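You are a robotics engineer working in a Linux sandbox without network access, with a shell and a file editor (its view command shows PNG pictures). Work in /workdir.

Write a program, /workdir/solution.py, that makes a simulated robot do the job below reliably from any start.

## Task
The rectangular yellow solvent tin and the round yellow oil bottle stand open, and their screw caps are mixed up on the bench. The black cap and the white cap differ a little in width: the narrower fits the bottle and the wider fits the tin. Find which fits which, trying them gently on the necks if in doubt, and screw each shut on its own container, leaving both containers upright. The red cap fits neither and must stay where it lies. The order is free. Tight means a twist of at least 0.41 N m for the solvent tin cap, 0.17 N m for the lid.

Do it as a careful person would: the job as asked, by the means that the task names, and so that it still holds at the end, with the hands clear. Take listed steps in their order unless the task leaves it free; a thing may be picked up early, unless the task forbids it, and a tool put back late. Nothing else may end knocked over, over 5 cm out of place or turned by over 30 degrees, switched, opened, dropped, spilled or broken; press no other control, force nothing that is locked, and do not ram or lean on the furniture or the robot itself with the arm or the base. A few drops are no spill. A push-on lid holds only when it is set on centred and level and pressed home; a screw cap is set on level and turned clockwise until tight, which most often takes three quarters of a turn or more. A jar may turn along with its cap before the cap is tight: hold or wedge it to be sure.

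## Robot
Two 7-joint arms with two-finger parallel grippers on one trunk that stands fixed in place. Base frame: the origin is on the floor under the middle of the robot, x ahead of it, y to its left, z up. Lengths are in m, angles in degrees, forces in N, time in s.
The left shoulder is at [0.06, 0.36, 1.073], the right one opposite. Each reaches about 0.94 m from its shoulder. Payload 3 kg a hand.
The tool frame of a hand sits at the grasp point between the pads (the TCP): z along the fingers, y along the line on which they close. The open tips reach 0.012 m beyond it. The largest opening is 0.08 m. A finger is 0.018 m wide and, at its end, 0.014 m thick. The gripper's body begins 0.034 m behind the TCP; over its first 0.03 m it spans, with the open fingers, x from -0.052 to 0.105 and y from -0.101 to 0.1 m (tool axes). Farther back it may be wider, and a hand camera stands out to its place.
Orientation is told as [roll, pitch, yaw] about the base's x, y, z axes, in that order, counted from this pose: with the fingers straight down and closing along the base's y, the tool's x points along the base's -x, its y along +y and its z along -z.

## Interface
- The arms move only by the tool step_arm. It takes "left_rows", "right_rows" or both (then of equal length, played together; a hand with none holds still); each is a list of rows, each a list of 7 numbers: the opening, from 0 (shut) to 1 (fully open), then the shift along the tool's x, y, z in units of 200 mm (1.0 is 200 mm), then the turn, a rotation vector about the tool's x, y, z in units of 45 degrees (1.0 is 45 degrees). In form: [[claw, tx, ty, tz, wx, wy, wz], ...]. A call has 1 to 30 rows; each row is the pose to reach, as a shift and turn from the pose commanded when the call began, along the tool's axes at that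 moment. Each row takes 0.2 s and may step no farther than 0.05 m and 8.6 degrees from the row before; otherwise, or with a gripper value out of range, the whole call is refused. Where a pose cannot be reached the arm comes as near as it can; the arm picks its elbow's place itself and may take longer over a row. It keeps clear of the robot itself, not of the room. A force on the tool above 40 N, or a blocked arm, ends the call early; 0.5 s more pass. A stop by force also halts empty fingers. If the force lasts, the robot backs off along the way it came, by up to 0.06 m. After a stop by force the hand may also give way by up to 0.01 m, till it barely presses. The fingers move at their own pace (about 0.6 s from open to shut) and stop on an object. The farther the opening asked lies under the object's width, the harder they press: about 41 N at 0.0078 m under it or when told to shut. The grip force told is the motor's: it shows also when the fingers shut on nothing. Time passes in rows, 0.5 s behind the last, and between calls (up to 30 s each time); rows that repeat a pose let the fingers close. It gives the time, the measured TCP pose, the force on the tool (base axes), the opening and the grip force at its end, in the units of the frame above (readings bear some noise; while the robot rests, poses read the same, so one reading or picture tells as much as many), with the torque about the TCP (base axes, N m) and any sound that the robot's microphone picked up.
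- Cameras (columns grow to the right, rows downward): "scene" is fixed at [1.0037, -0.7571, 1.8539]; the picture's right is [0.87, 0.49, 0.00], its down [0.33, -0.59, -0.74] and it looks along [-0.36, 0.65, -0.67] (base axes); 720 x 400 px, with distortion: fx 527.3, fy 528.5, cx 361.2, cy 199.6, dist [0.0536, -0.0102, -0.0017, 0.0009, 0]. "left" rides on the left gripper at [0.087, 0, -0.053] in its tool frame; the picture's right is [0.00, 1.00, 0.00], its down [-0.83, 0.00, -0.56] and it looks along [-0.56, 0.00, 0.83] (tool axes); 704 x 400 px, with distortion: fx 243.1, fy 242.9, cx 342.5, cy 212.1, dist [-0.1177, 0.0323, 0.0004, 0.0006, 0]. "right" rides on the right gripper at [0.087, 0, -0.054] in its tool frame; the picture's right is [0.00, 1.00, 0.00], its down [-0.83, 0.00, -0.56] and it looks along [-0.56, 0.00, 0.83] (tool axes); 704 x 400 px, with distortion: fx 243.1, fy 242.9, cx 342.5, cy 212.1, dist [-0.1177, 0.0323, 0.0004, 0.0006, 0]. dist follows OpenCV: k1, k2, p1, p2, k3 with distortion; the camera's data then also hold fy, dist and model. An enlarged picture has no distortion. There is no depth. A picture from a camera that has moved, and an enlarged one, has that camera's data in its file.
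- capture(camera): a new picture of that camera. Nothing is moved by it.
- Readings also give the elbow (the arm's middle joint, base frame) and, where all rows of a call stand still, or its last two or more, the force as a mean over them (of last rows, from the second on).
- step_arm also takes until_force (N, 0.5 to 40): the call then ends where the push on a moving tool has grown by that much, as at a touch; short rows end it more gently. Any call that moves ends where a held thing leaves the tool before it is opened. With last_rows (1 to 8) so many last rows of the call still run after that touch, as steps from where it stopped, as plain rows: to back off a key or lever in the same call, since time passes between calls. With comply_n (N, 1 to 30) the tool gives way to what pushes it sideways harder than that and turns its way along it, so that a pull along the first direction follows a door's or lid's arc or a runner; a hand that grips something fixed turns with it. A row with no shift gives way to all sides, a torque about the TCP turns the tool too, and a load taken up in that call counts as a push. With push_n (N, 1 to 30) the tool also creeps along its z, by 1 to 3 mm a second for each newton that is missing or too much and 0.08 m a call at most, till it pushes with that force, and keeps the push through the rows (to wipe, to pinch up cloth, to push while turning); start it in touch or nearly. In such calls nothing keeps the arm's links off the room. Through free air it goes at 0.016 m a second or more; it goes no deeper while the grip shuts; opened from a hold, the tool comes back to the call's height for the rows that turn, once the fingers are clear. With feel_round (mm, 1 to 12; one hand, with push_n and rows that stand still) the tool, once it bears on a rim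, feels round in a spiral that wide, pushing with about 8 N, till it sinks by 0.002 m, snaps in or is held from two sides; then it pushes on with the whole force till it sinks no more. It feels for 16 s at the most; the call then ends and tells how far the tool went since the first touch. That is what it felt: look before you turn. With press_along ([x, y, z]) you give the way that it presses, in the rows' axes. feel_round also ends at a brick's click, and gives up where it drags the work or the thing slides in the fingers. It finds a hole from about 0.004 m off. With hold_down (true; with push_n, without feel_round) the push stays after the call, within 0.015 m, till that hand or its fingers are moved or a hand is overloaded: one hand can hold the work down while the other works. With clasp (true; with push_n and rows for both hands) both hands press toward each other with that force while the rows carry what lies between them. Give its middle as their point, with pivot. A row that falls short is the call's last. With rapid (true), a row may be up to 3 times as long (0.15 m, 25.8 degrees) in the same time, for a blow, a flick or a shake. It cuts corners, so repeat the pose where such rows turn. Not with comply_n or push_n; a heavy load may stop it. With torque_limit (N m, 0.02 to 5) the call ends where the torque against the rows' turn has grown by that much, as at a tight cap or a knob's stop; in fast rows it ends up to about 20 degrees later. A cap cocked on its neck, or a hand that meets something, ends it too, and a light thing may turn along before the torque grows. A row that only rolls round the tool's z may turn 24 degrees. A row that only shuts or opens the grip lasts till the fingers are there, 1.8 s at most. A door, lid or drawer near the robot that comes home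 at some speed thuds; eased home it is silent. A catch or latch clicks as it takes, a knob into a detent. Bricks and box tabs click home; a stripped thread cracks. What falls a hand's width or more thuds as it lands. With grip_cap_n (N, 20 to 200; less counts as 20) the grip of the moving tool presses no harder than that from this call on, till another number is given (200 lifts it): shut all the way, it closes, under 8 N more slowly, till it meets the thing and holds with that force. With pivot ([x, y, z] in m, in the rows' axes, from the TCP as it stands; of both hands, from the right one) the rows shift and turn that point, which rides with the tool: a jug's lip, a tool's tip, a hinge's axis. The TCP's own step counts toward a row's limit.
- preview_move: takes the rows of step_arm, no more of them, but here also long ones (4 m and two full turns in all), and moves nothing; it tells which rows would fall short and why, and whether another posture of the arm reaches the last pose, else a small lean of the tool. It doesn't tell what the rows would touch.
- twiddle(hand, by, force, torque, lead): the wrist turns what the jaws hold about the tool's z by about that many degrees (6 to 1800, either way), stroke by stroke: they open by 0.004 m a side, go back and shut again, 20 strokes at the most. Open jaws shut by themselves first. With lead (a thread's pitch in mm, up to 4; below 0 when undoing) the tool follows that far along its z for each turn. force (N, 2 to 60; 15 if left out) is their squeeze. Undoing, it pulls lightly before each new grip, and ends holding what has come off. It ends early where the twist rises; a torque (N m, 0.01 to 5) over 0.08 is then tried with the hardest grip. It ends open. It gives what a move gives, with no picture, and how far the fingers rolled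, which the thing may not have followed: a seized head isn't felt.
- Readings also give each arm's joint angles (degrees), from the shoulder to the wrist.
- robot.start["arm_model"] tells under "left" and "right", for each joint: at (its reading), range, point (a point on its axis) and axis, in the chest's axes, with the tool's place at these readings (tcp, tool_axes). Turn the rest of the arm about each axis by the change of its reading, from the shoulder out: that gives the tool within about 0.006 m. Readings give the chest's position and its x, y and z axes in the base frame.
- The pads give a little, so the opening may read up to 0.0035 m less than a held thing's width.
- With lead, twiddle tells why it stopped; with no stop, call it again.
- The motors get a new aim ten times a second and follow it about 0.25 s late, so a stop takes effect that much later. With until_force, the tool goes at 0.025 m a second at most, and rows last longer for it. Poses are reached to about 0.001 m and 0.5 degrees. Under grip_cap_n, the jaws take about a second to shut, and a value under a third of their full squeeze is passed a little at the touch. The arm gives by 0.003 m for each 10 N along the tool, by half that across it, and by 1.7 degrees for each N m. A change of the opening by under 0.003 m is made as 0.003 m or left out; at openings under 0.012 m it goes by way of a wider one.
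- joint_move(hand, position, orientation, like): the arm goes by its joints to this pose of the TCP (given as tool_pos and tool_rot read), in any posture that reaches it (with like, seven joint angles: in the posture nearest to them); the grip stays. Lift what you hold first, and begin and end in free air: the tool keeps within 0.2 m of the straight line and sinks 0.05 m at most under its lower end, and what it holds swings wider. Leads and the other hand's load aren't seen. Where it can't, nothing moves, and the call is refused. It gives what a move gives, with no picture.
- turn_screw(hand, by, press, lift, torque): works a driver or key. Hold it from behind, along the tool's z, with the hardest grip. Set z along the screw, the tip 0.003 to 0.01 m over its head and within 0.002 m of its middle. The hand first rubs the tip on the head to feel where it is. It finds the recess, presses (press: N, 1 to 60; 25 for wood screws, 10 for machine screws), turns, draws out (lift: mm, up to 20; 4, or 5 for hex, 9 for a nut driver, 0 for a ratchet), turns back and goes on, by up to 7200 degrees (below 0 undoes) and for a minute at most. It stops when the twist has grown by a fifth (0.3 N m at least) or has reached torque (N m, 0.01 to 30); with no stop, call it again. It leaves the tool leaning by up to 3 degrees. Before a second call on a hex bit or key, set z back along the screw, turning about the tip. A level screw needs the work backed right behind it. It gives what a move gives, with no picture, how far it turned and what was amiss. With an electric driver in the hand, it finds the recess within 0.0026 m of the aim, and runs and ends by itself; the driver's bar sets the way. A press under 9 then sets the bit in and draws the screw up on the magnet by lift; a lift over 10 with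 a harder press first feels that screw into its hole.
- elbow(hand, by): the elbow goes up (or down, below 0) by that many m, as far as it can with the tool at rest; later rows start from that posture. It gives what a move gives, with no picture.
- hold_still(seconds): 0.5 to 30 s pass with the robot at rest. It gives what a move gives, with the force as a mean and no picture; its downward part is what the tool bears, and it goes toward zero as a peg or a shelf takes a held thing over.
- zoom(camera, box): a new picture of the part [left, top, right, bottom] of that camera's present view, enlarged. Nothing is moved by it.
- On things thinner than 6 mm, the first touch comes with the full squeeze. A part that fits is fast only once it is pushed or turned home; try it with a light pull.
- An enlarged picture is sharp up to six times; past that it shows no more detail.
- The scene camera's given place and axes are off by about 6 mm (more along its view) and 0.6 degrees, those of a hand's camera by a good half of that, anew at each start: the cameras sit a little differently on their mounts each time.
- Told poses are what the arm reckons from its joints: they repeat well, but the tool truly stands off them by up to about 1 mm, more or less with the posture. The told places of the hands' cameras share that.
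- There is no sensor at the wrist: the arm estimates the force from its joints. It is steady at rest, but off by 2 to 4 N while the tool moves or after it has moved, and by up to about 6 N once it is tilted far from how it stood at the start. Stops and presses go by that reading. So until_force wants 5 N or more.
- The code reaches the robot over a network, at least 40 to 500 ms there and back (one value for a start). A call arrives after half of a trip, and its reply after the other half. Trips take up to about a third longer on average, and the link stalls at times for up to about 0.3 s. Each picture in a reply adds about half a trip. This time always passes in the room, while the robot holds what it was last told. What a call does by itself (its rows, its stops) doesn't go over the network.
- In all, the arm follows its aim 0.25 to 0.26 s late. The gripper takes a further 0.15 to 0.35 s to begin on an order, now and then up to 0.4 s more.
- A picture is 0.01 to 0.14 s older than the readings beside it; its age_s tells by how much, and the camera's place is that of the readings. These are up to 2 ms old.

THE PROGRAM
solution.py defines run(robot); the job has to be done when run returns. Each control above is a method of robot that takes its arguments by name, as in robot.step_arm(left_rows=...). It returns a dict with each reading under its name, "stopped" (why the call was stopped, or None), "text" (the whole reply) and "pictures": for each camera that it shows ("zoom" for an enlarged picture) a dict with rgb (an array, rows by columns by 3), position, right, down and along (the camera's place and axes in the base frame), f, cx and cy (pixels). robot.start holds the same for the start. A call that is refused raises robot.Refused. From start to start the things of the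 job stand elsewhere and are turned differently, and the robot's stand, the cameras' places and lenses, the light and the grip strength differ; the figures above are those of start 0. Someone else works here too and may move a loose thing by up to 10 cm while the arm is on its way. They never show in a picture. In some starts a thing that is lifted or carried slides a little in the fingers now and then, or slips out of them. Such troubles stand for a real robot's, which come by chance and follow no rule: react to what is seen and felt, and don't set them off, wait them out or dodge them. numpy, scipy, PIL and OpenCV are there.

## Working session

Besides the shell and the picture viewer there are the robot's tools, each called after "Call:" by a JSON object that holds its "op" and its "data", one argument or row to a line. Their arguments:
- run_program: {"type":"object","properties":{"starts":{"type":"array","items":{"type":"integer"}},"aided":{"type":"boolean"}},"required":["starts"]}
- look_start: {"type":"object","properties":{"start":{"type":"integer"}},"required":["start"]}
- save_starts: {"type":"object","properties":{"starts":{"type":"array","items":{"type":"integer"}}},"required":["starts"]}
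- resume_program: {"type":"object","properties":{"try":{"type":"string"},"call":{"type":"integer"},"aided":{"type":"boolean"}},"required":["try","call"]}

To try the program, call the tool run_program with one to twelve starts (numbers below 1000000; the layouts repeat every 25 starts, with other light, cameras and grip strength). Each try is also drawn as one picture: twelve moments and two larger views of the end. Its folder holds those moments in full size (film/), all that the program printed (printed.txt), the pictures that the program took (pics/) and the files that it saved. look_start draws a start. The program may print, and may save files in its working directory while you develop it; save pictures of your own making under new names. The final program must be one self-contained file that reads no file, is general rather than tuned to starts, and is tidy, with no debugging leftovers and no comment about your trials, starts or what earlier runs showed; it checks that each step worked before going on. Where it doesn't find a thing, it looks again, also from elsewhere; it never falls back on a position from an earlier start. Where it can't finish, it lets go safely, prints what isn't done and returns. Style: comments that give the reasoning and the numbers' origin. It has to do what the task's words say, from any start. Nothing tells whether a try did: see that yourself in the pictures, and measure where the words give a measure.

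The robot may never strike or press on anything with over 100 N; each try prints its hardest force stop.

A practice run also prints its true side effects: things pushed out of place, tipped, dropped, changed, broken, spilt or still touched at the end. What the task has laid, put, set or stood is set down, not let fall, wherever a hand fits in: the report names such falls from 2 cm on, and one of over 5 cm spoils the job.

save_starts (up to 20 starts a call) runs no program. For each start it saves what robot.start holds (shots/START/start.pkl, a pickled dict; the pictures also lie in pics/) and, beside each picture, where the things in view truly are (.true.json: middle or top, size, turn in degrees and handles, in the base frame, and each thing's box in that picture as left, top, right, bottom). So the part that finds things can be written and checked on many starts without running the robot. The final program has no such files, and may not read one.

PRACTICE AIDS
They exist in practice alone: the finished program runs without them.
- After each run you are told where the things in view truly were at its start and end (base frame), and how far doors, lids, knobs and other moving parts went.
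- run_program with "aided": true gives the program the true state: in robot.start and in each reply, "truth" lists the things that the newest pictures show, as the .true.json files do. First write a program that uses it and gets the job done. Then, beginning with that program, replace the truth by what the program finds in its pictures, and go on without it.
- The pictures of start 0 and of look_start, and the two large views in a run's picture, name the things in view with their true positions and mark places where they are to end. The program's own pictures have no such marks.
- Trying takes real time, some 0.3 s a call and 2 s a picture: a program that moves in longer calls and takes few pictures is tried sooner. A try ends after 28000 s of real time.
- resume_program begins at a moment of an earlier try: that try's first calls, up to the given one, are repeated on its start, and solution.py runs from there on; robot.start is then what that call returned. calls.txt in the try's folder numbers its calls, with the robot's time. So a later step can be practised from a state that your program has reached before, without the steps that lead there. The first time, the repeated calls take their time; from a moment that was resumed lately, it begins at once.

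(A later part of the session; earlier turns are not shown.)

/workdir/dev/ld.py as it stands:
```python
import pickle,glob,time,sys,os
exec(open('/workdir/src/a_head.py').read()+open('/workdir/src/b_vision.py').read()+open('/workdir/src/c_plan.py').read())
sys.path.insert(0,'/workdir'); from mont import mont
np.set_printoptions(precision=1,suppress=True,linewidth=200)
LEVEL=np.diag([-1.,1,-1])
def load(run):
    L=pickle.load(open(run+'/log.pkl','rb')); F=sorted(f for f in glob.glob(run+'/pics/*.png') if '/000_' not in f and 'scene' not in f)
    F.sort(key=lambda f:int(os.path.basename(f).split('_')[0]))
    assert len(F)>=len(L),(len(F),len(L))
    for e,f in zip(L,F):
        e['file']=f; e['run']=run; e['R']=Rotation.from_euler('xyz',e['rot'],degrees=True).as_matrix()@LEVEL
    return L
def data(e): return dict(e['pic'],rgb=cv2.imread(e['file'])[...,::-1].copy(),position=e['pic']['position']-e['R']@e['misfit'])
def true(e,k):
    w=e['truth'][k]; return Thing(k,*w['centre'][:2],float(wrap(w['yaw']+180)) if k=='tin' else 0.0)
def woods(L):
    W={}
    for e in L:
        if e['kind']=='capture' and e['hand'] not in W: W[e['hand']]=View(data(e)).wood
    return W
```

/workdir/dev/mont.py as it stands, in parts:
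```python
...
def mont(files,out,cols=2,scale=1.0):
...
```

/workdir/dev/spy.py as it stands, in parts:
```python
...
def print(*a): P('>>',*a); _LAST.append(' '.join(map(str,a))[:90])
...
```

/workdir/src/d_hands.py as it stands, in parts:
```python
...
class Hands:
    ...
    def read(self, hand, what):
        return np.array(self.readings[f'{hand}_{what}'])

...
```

View /workdir/runs/014_start7/film.png

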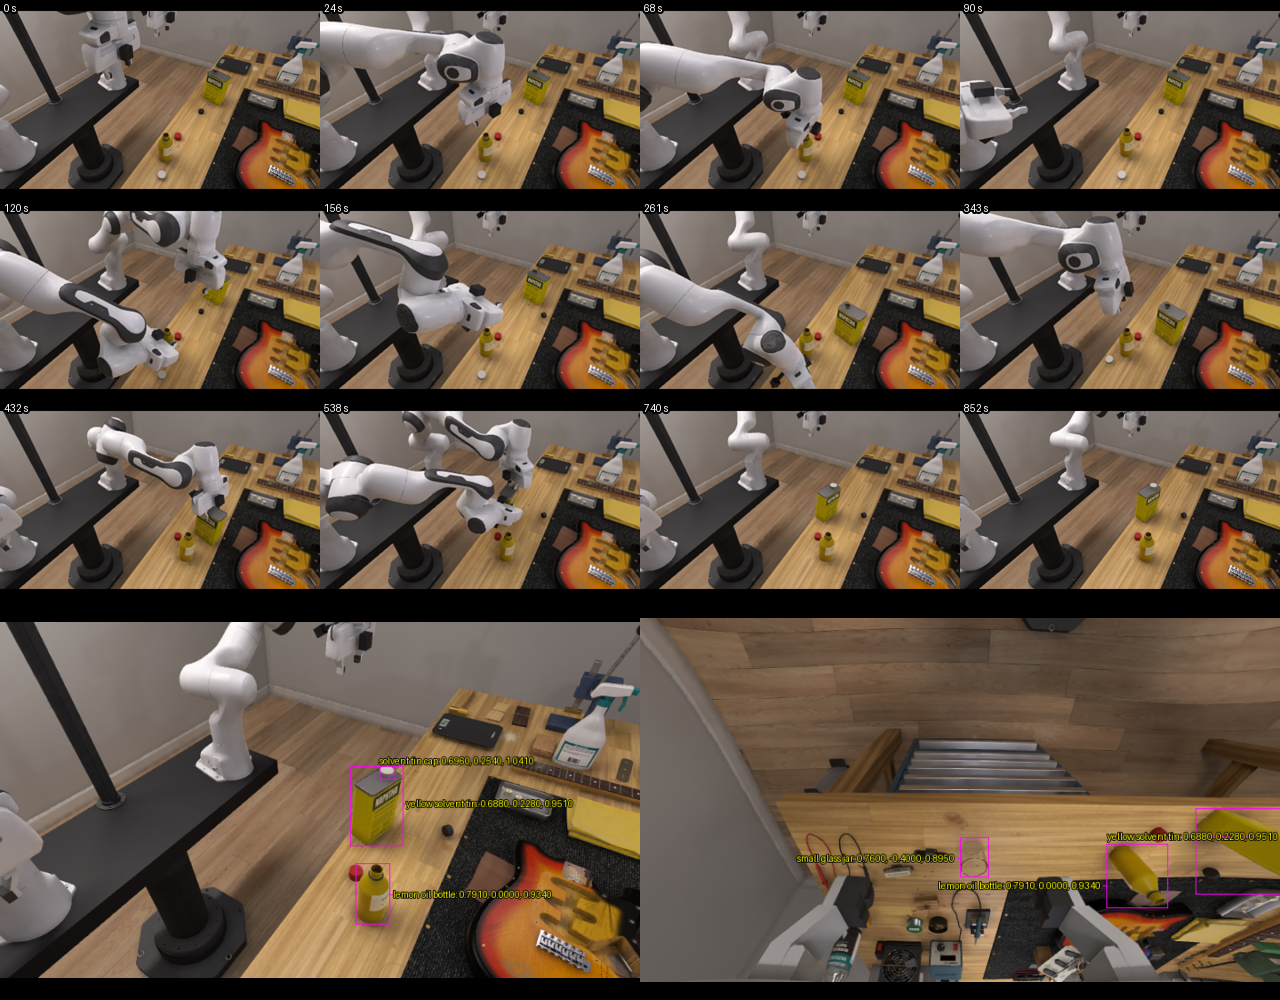

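```bash
cd /workdir; cat > dev/t3.py <<'EOF'
exec(open('dev/ld.py').read())
L=load(sys.argv[1]); k=sys.argv[2]; last=None; ims=[]
for e in L:
    t=e['truth'].get(k)
    if t and (t['centre'],t['tilt'])!=last: last=(t['centre'],t['tilt']); print(e['n'],t['t'],t['centre'],t['yaw'],t['tilt'],t['foot_top_z'],e['tag'][-30:],e['pos'])
    if str(e['n']) in sys.argv[3:]: ims.append(e['file'])
if ims: mont([cv2.imread(f) for f in ims],'v/a.png',2,1)
EOF
python3 dev/t3.py runs/014_start7 black 143 144 96 97;python3 dev/t3.py runs/014_start7 white;  python3 dev/t3.py runs/013_start7 black; sed -n 84,98p runs/014_start6/printed.txt | cut -c1-170
```

```text
2 1.8 [0.75, 0.29, 0.868] -90.0 0 [0.86, 0.876] /survey [0.6404, 0.4203, 1.2693]
90 153.3 [0.864, 0.317, 0.875] 139.0 90 [0.854, 0.896] /survey [0.6401, 0.4195, 1.2695]
2 1.8 [0.75, -0.13, 0.867] -90.0 0 [0.86, 0.874] /survey [0.6404, 0.4203, 1.2693]
138 278.2 [0.67, -0.1, 0.867] -91.0 0 [0.86, 0.874] /shift/look:right:white [0.6569, -0.1241, 1.1388]
195 414.6 [0.67, 0.399, 0.867] -90.0 0 [0.86, 0.874] /shift/look:left:white [0.6381, 0.3675, 1.139]
247 511.9 [0.69, 0.253, 1.088] -109.0 0 [1.081, 1.095] e/seat:left:tin/sight:left:tin [0.6903, 0.2529, 1.0978]
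318 625.7 [0.696, 0.254, 1.041] -36.0 0 [1.034, 1.048] /survey [0.6401, 0.4208, 1.2697]
2 2.4 [0.75, 0.29, 0.868] -90.0 0 [0.86, 0.876] /survey [0.6397, 0.4186, 1.2698]
91 171.4 [0.746, 0.286, 0.868] -90.0 0 [0.86, 0.876] /survey [0.6396, 0.4187, 1.2694]
127 245.9 [0.71, -0.026, 1.057] 150.0 0 [1.049, 1.065] :left:bottle/sight:left:bottle [0.7092, -0.0255, 1.0643]
128 245.9 [0.709, -0.027, 1.056] 150.0 0 [1.048, 1.065] /close/seat:left:bottle [0.7092, -0.0255, 1.0643]
179 341.6 [0.711, -0.026, 1.003] -120.0 0 [0.995, 1.011] /survey [0.64, 0.4194, 1.2698]
  778 #484 !MOVED white [0.645, 0.049, 1.056] 150.0 -> [0.645, 0.048, 1.042] 151.0 tilt 0 since 775.1 [0.4804, 0.4496, 1.1994] [0.6403, 0.0245, 1.0207]
  779 #485    touch +3.8 [-1.8  0.8 -1.7]
  784 #489    look tin 1.0,1.7,0° 0.93
  788 #490 CLOSE [l tin 75 c0.0]
  794 #493    look tin 0.0,-0.0,0° 0.91
  809 #497    grip right 0.0612 [   4.4   22.6   19.9  116.7  100.6   45.4 -138.1] [ 25.  -31.7 133.5]
Starting over: row 1 steps farther than a row can; nothing moved
  883 #549 survey tin:1.3,1.7,1° bot:0.1,0.5 bla:-0.4,2.0 red:-0.7,6.2
  883 #549 PLAN 0s [l tin 56 c0.1]
  883 #549 CLOSE [l tin 56 c0.1]
  890 #552    look tin -0.8,-1.2,0° 0.91
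  905 #556    grip right 0.0612 [   3.4   18.8   27.3  120.9  135.9   30.1 -157.6] [ 22.9 -31.2 134.8]
  989 #621 !MOVED tin [0.623, 0.015, 0.952] -141.0 -> [0.619, 0.017, 0.954] -139.0 tilt 3 since 986.4 [0.6581, 0.0451, 1.0568] [0.5896, -0.0081, 0.9756]
  989 #621 !MOVED white [0.644, 0.033, 1.042] 114.0 -> [0.636, 0.033, 1.045] 115.0 tilt 3 since 986.4 [0.6581, 0.0451, 1.0568] [0.5896, -0.0081, 0.9756]
  989 #621 !MOVED red [0.568, 0.034, 0.871] -70.0 -> [0.566, 0.038, 0.871] -68.0 tilt 0 since 986.4 [0.6581, 0.0451, 1.0568] [0.5896, -0.0081, 0.9756]
```

View /workdir/v/a.png

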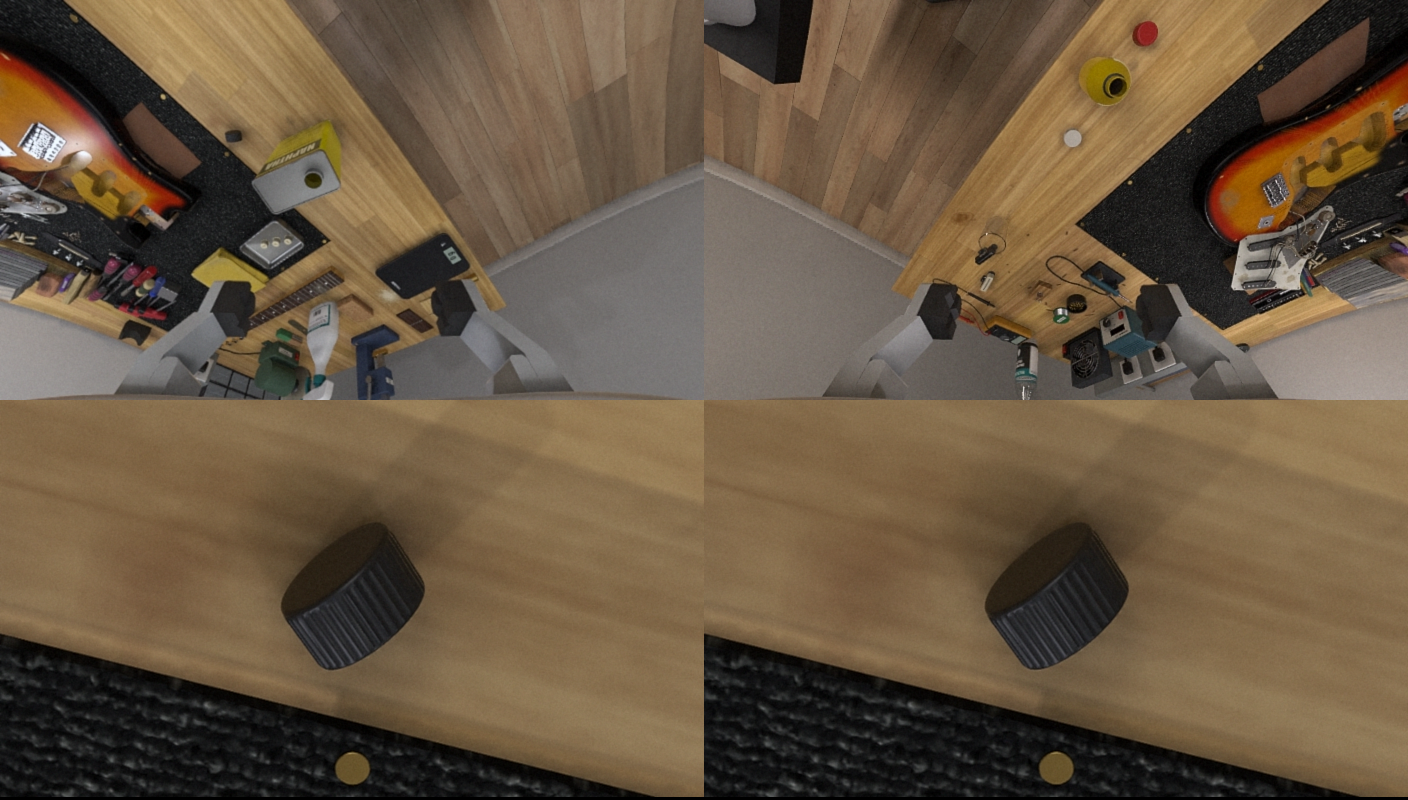

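```bash
cd /workdir; python3 dev/t3.py runs/014_start6 red | head -8; grep -v "sight\|MOVED white" runs/014_start6/printed.txt | sed -n 1,40p | cut -c1-170
```

```text
2 2.2 [0.62, -0.006, 0.871] -90.0 0 [0.86, 0.882] /survey [0.6396, 0.4201, 1.2712]
207 328.3 [0.599, 0.006, 0.871] -84.0 0 [0.86, 0.882] /survey [0.6395, 0.4205, 1.2709]
295 469.9 [0.581, 0.022, 0.871] -73.0 0 [0.86, 0.882] /survey [0.6394, 0.4202, 1.2703]
467 748.8 [0.577, 0.025, 0.871] -73.0 0 [0.86, 0.882] /survey [0.6396, 0.4205, 1.2693]
630 1011.0 [0.566, 0.038, 0.871] -68.0 0 [0.86, 0.882] /survey [0.6401, 0.4194, 1.27]
   10 #7 survey tin:4.5,1.0,-1° bot:2.5,-0.0 whi:0.7,1.7 bla:-1.0,3.5 red:-0.7,1.4
   18 #13   calib left tin [ 2.3  1.  -3.2] res 0.09 0.8,0.5,-1°
   29 #20   calib right bottle [-1.  -1.5 -6.6] res 0.20 0.1,0.5
the black cap is 29.6 mm wide and goes on the bottle, the white cap is 32.4 mm wide and goes on the tin
   55 #34 survey tin:0.8,0.5,-1° bot:0.1,0.5 whi:0.3,0.8 bla:-0.4,2.0 red:-1.2,-0.0
   55 #34 PLAN 2s Ltin>(0.70,-0.00,-89) [r tin -75 c0.0]
   55 #34 SHIFT Ltin>(0.70,-0.00,-89)
   61 #37    look tin 2.3,0.7,0° 0.90
   72 #44    grip left 0.0612 [ 37.3  39.6 -15.3  69.1  10.   72.5  37.4] [ 28.2  21.8 126.6]
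   72 #44   took tin 0.0612 36.5
   85 #49    touch +4.2 [ 3.1  1.9 -0.8]
   89 #54    look tin 1.0,1.2,1° 0.93
   94 #55 CLOSE [r tin -75 c0.0]
  102 #59    look tin -0.7,3.3,-1° 0.91
  113 #66   calib right tin [-1.1 -1.2 -6. ] res 0.20 -0.2,0.8,-1°
  128 #71    grip left 0.0612 [   2.7   29.2   18.   106.7   92.3   47.2 -132.3] [ 28.1  32.4 131.1]
  151 #83   took white 0.0319 37.1
  169 #96    touch +14.5 [0.9 0.3 2.7]
  178 #104    touch +14.6 [-0.7  0.7  0.3]
  186 #111    touch +9.2 [-0.1 -1.2 -0.9]
  186 #111   seated [ 0.   0.  13.2] 0.85 z 1.0524 (array([-1.9, -0.1,  7.2]), 0)
Starting over: row 1 steps farther than a row can; nothing moved
  336 #212 survey tin:2.7,2.3,0° bot:0.1,0.5 bla:-0.4,2.0 red:-1.5,4.0
  336 #212 PLAN 0s [l tin 60 c0.1]
  336 #212 CLOSE [l tin 60 c0.1]
  343 #215    look tin -1.5,-1.0,1° 0.93
  359 #219    grip right 0.0612 [   3.5   22.7   24.8  115.9  120.2   32.9 -147.6] [ 24.8 -31.4 133.6]
  449 #286 !MOVED tin [0.653, 0.015, 0.952] -141.0 -> [0.651, 0.011, 0.955] -142.0 tilt 4 since 444.7 [0.6794, 0.0484, 1.0545] [0.6209, -0.0127, 0.9764]
Starting over: row 2 steps farther than a row can; nothing moved
  458 #290 !MOVED tin [0.651, 0.012, 0.955] -142.0 -> [0.656, 0.015, 0.951] -141.0 tilt 0 since 456.3 [0.4806, 0.4503, 1.199] [0.6211, -0.0125, 0.9763]
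  478 #300 survey tin:1.5,2.5,0° bot:0.1,0.5 bla:-0.4,2.0 red:-1.0,1.7
  478 #300 PLAN 1s Rtin>(0.66,0.03,+36) [l tin 75 c0.0]
  478 #300 SHIFT Rtin>(0.66,0.03,+36)
  482 #302    look tin 2.3,1.7,0° 0.89
  493 #309    grip right 0.0612 [ 10.1  34.   29.   81.9 -16.5  68.3   2.2] [ 28.6 -27.9 129.5]
  493 #309   took tin 0.0612 37.2
  499 #312    touch +3.8 [ 0.8 -0.8  2.3]
  504 #316    look tin 1.3,3.0,0° 0.91
  508 #317 CLOSE [l tin 75 c0.0]
  515 #320    look tin 0.0,-0.8,0° 0.92
```

```bash
cd /workdir; ls; wc -l src/*; cat mk.sh; cat src/a_head.py src/b_vision.py
```

```text
__pycache__
dev
mk.sh
mont.py
pics
runs
shots
solution.py
src
start0
tab.py
v
   67 src/a_head.py
  244 src/b_vision.py
  421 src/c_plan.py
  158 src/d_hands.py
  373 src/e_job.py
 1263 total
#!/bin/sh
cd /workdir
cat src/a_head.py src/b_vision.py src/c_plan.py src/d_hands.py src/e_job.py "$@" > solution.py && python3 -c "import ast;ast.parse(open('solution.py').read())"
"""Screw the right cap on the solvent tin and on the oil bottle.

A container turns along with its cap long before the cap is tight, so one hand
holds it from the side while the other, pointing down, sets the cap on and
turns it. Both hands reach only the middle of the bench in these postures, so
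a planner first works out which container has to be shifted where. Everything
is located with the hand cameras, and looked at again just before it is touched.

Lengths are in m, angles in degrees, forces in N, torques in N m.
"""
from collections import namedtuple
from functools import lru_cache
from itertools import chain, combinations, islice, product

import cv2
import numpy as np
from scipy import ndimage
from scipy.optimize import least_squares
from scipy.spatial.transform import Rotation

# ------------------------------------------------------------------ the things
# Measured sizes. Heights are above the floor.
BENCH = 0.86
TIN_HALF = (0.0555, 0.0305)
TIN_PLATE = 1.029               # the grey top of the tin
TIN_NECK_OFFSET = 0.0275        # from the tin's middle, along its long side
BOTTLE_RADIUS = 0.031
JAR_RADIUS, JAR_TOP = 0.030, 0.93
RED_RADIUS, RED_TOP = 0.0175, 0.882
CAP_TOP = 0.875                                 # of either loose cap on the bench, to 1 mm
CAP_RADIUS = {'tin': 0.0165, 'bottle': 0.015}   # by the container that the cap fits
CAP_HEIGHT = {'tin': 0.014, 'bottle': 0.016}
RIM = {'tin': 1.043, 'bottle': 1.008}           # height of the neck's rim
MOUTH = {'tin': 0.01157, 'bottle': 0.01067}     # radius of the opening
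CONTAINERS = ('tin', 'bottle')

# A thing's place. The tin's yaw points from its middle to its neck.
Thing = namedtuple('Thing', 'name x y yaw', defaults=(0.0,))


class Trouble(Exception):
    """A step did not work out; the hands withdraw and the job is planned anew."""


def heading(angle):
    """Level unit vector(s) at this angle from the base's x."""
    a = np.radians(angle)
    return np.stack([np.cos(a), np.sin(a), 0 * a], -1)


def wrap(angle, period=360.0):
    return (angle + period / 2) % period - period / 2


def axis_of(thing, z=0.0):
    """The point at height z on the axis of a cap or of a container's neck."""
    offset = TIN_NECK_OFFSET if thing.name == 'tin' else 0.0
    return np.array([thing.x, thing.y, z]) + offset * heading(thing.yaw)


def box_distance(dx, dy, yaw, half):
    """Signed distance of points (dx, dy) from a turned rectangle at the origin."""
    c, s = np.cos(np.radians(yaw)), np.sin(np.radians(yaw))
    a, b = np.abs(dx * c + dy * s) - half[0], np.abs(dy * c - dx * s) - half[1]
    return np.hypot(np.maximum(a, 0), np.maximum(b, 0)) + np.minimum(np.maximum(a, b), 0)


# ---------------------------------------------------------------------- seeing
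CELL = 0.0025
GRID_X, GRID_Y = np.meshgrid(np.arange(0.42, 1.0, CELL), np.arange(-0.65, 0.65, CELL), indexing='ij')
STRIP = (GRID_X > 0.66) & (GRID_X < 0.78) & (np.abs(GRID_Y) < 0.45)     # mostly bare wood


def ramp(value, zero, one):
    return np.clip((value - zero) / (one - zero), 0, 1)


def kernel_offsets(reach):
    n = int(np.ceil(reach / CELL))
    return np.mgrid[-n:n + 1, -n:n + 1] * CELL


def mean_over(image, kernel):
    kernel = kernel.astype(np.float32)
    return cv2.filter2D(image, -1, kernel / kernel.sum(), borderType=cv2.BORDER_CONSTANT)


def ring_mean(image, inner, outer):
    """For every cell of a plan, the mean over a ring (inner 0: a disc) around it."""
    r = np.hypot(*kernel_offsets(outer))
    return mean_over(image, (r >= inner) & (r <= outer))


class Picture:
    """A picture with the geometry of its camera."""

    def __init__(self, data):
        self.rgb = data['rgb'].astype(np.float32)
        self.origin = np.array(data['position'])
        self.axes = np.array([data['right'], data['down'], data['along']])
        self.focal = np.array([data['f'], data.get('fy', data['f'])])
        self.centre = np.array([data['cx'], data['cy']])
        self.dist = data.get('dist', np.zeros(5))

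    def pixels(self, points):
        q = (np.asarray(points) - self.origin) @ self.axes.T
        depth = np.maximum(q[..., 2], 1e-3)
        x, y = q[..., 0] / depth, q[..., 1] / depth
        k1, k2, p1, p2 = self.dist[:4]
        r2 = x * x + y * y
        gain = 1 + k1 * r2 + k2 * r2 * r2
        return np.stack([x * gain + 2 * p1 * x * y + p2 * (r2 + 2 * x * x),
                         y * gain + 2 * p2 * x * y + p1 * (r2 + 2 * y * y)], -1) * self.focal + self.centre

    def sample(self, image, points):
        """Values of an image of this picture at a 2-D array of points; 0 outside."""
        where = np.clip(self.pixels(points), -9, 9999).astype(np.float32)
        return cv2.remap(image, where, None, cv2.INTER_LINEAR)


class View(Picture):
    """A whole hand picture, sorted by colour and laid out as plans of the bench.

    Colours are log ratios against the bench's wood, which cancels the light and
    the camera's cast. Against wood, blue/green is about +0.4 for anything grey,
    +0.2 for the floor and below -0.7 for the yellow containers; red/green is
    about -0.2 for grey and +1 for the red cap.
    """

    def __init__(self, data, wood=None):
        super().__init__(data)
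        log = np.log(cv2.GaussianBlur(self.rgb, (0, 0), 0.6) + 4)
        tone = np.dstack([log[..., 0] - log[..., 1], log[..., 2] - log[..., 1], log[..., 1]])
        seen = np.ones(tone.shape[:2], np.float32)
        rows, columns = np.indices(seen.shape) - self.centre[::-1, None, None]
        seen[(rows > 62) & (np.abs(columns) > 52)] = 0      # the hand's own fingers, opened
        self.layers = {'seen': seen}
        self.plans = {}
        strip = self.sample(tone, self.cells(BENCH))[STRIP & (self.plan('seen', BENCH) > 0.99)]
        self.wood = np.median(strip[:, :2], 0) if wood is None else wood
        red, blue = tone[..., 0] - self.wood[0], tone[..., 1] - self.wood[1]
        woody = ramp(np.abs(red), 0.14, 0.08) * ramp(blue, 0.14, 0.08) * ramp(blue, -0.35, -0.2)
        light = tone[..., 2] - np.median(tone[..., 2][woody > 0.5])
        grey = ramp(blue, 0.16, 0.28) * ramp(red, -0.04, -0.11)
        self.layers.update(
            light=light,
            wood=woody * ramp(light, -0.8, -0.6),
            yellow=ramp(blue, -0.3, -0.5) * ramp(red, 0.25, 0.12),
            metal=grey * ramp(light, -1.0, -0.7),
            white=grey * ramp(light, -0.4, -0.15),
            black=ramp(blue, 0.0, 0.15) * ramp(red, 0.15, 0.05) * ramp(light, -0.3, -0.55),
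            red=ramp(red, 0.3, 0.6) * ramp(blue, -0.2, 0.0))

    @staticmethod
    def cells(z):
        return np.dstack([GRID_X, GRID_Y, np.full_like(GRID_X, z)])

    def plan(self, layer, z):
        """A layer seen from straight above, true to scale for whatever is at height z."""
        if (layer, z) not in self.plans:
            image = (self.layers[layer] * self.layers['seen']).astype(np.float32)
            self.plans[layer, z] = self.sample(image, self.cells(z))
        return self.plans[layer, z]


def agreed(scores):
    """The two best views count in each cell, since one thing may hide another in the rest."""
    return np.sort(scores, 0)[-2:].mean(0)


def peak(scores):
    """(x, y, score) of the best cell in several views' score plans."""
    score = agreed(scores)
    i, j = np.unravel_index(np.argmax(score), score.shape)
    near = (np.hypot(GRID_X - GRID_X[i, j], GRID_Y - GRID_Y[i, j]) < 0.012) & (score >= score[i, j] - 0.04)
    return float(GRID_X[near].mean()), float(GRID_Y[near].mean()), float(score[i, j])


def find_cap(views, colour):
    """A disc of the cap's colour and size, with none of that colour but wood round it."""
    r, z = (RED_RADIUS, RED_TOP) if colour == 'red' else (0.0158, CAP_TOP)
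    scores = []
    for view in views:
        own = view.plan(colour, z)
        disc = ring_mean(own, 0, r - 0.001) - 1.5 * ring_mean(own, r + 0.005, r + 0.012)
        scores.append(disc * ramp(ring_mean(view.plan('wood', z), r + 0.005, r + 0.015), -0.5, 0.4))
    x, y, score = peak(scores)
    return Thing(colour, x, y), score


def find_tin(views):
    """A grey rectangle of the tin's size at the tin's height, with the tin's body under it."""
    dx, dy = kernel_offsets(0.08)
    tops = [view.plan('metal', TIN_PLATE) for view in views]
    feet = [ramp(ring_mean(view.plan('yellow', BENCH) + view.plan('metal', BENCH), 0, 0.025), 0.0, 0.5)
            for view in views]

    def match(yaw):
        edge = box_distance(dx, dy, yaw, TIN_HALF)
        kernel = np.where(np.abs(edge) < 0.012, -np.sign(edge), 0).astype(np.float32)
        kernel[kernel > 0] /= (kernel > 0).sum()
        kernel[kernel < 0] /= (kernel < 0).sum()
        x, y, score = peak([cv2.filter2D(top, -1, kernel, borderType=cv2.BORDER_CONSTANT) * foot
                            for top, foot in zip(tops, feet)])
        return score, x, y, yaw

    rough = max(map(match, range(0, 180, 12)))[3]
    score, x, y, yaw = max(map(match, range(rough - 6, rough + 7)))

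    def yellow_inside(tin):
        spot = axis_of(tin)
        mouth = np.hypot(GRID_X - spot[0], GRID_Y - spot[1]) < 0.015
        return sum((view.plan('seen', RIM['tin']) - view.plan('metal', RIM['tin']))[mouth].mean() for view in views)

    return max((Thing('tin', x, y, float(wrap(yaw + turn))) for turn in (0, 180)), key=yellow_inside), score


def find_bottle(views, tin):
    """Yellow at the bottle's shoulder, neck and foot, and no wider; the tin's yellow is left out."""
    scores = []
    for view in views:
        yellow = view.layers['yellow'] * view.layers['seen']
        if tin:
            corners = [[tin.x, tin.y, z] + a * (TIN_HALF[0] + 0.004) * heading(tin.yaw)
                       + b * (TIN_HALF[1] + 0.004) * heading(tin.yaw + 90)
                       for a, b, z in product((-1, 1), (-1, 1), (BENCH, TIN_PLATE))]
            outline = np.clip(view.pixels(corners), -9999, 9999).astype(np.int32)
            cv2.fillConvexPoly(yellow, cv2.convexHull(outline), 0.0)
        foot, shoulder, neck = (view.sample(yellow, view.cells(z)) for z in (BENCH + 0.005, 0.96, 1.0))
        scores.append(0.6 * ring_mean(shoulder, 0, 0.029) - 0.3 * ring_mean(shoulder, 0.034, 0.044)
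                      + 0.2 * ring_mean(foot, 0, 0.029) + 0.2 * ring_mean(neck, 0, 0.011))
    x, y, score = peak(scores)
    return Thing('bottle', x, y), score


def find_glass(views):
    """Cells where a clear glass jar may stand. Only its rim shows, as a thin dark ring."""
    scores = []
    for view in views:
        lines = cv2.morphologyEx(view.layers['light'], cv2.MORPH_BLACKHAT, np.ones((5, 5), np.uint8))
        view.layers['lines'] = ramp(lines, 0.06, 0.25)
        plan = view.plan('lines', JAR_TOP)
        ring = ring_mean(plan, JAR_RADIUS - 0.003, JAR_RADIUS + 0.001) \
            - 0.6 * (ring_mean(plan, 0.015, JAR_RADIUS - 0.006) + ring_mean(plan, JAR_RADIUS + 0.004, 0.042))
        on_wood = ramp(ring_mean(view.plan('wood', JAR_TOP), 0, 0.045), 0.3, 0.6)
        scores.append(ndimage.maximum_filter(ring, 3) * on_wood)
    return ring_mean(np.float32(agreed(scores) > 0.22), 0, JAR_RADIUS + 0.002) > 1e-4


def map_bench(views, things):
    """The cells that are bare wood once these things are taken away, and the x of the bench's front edge."""
    wood = np.max([view.plan('wood', BENCH) for view in views], 0) > 0.5
    bare = ~ndimage.binary_opening(~wood, np.ones((6, 6)))      # specks under 15 mm do not count
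    share = wood[:, np.abs(GRID_Y[0]) < 0.45].mean(1)
    edge = float(GRID_X[np.argmax(ndimage.minimum_filter1d(share, 8, origin=-4) > 0.7), 0])
    bare &= ~find_glass(views)
    for thing in things:
        dx, dy = GRID_X - thing.x, GRID_Y - thing.y
        radius = BOTTLE_RADIUS if thing.name == 'bottle' else RED_RADIUS
        bare |= (box_distance(dx, dy, thing.yaw, TIN_HALF) if thing.name == 'tin' else np.hypot(dx, dy) - radius) < 0.012
    return bare, edge


def edges_along(picture, image, points, normals, reach):
    """Sub-pixel offset of the steepest rise of the image along each normal, and that rise."""
    steps = np.linspace(-reach, reach, 41)
    profile = picture.sample(image, points[:, None] + steps[:, None] * normals[:, None])
    slope = np.gradient(profile, axis=1)
    best = np.clip(np.argmax(slope, 1), 1, len(steps) - 2)
    before, top, after = (slope[np.arange(len(best)), best + k] for k in (-1, 0, 1))
    shift = np.clip(0.5 * (after - before) / np.maximum(2 * top - before - after, 1e-6), -1, 1)
    return steps[best] + shift * (steps[1] - steps[0]), top


def fit_circle(picture, guess, radius, dark_inside, reach=0.014):
    """Centre and radius of a level circle at the guess's height, or None if there is none."""
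    image = cv2.GaussianBlur(np.log(picture.rgb.mean(2) + 10), (0, 0), 1.2) * (1 if dark_inside else -1)
    normals = heading(np.arange(0, 360, 5.0))

    # Every shift and a few sizes are tried for the ring with the most edge under it.
    step = 0.0004
    span = np.arange(-reach, reach, step)
    centres = guess + np.stack(np.meshgrid(span, span, [0.0]), -1).reshape(-1, 1, 3)
    best = (-1.0,)
    for r in radius * np.arange(0.91, 1.1, 0.03):
        outside, inside = (picture.sample(image, centres + (r + d) * normals) for d in (step, -step))
        score = np.tanh((outside - inside) / 0.25).mean(1)
        best = max(best, (score.max(), int(score.argmax()), r))
    score, centre, r = best[0], centres[best[1], 0], best[2]

    for window in (0.001, 0.001, 0.0005):
        offset, rise = edges_along(picture, image, centre + r * normals, normals, window)
        weight = ramp(rise, 0.2 * np.median(rise), 0.8 * np.median(rise) + 1e-6)    # faint edges mislead
        fit = least_squares(lambda p: weight * (normals[:, :2] @ p[:2] + p[2] - offset), np.zeros(3),
                            loss='cauchy', f_scale=0.0001)
        centre, r = centre + [*fit.x[:2], 0], r + fit.x[2]
    agreeing = np.mean((np.abs(fit.fun) < 0.00025) & (weight > 0.3))
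    fit_circle.last = (score, agreeing)
    return (centre, r) if score > 0.45 and agreeing > 0.55 else None


def fit_held_cap(picture, tcp, axes, radius, height):
    """(x, z) of a held cap's underside in the tool frame, and how well the outline fits there."""
    image = cv2.GaussianBlur(np.log(picture.rgb + 10), (0, 0), 1.2)
    near = heading(np.arange(-45, 46, 5.0))
    outline = np.r_[(radius - 0.0005) * near, (0.0012 - radius) * near - [0, 0, height]]
    places = np.stack(np.meshgrid([0.0], [0.0], np.arange(0.008, 0.026, 0.0002)), -1).reshape(-1, 1, 3)
    above, below = (picture.sample(image, tcp + (places + outline + [0, 0, d]) @ axes.T) for d in (-0.0003, 0.0003))
    score = np.tanh(np.abs(above - below).mean(2) / 0.2).mean(1)
    return places[score.argmax(), 0], score.max()
```

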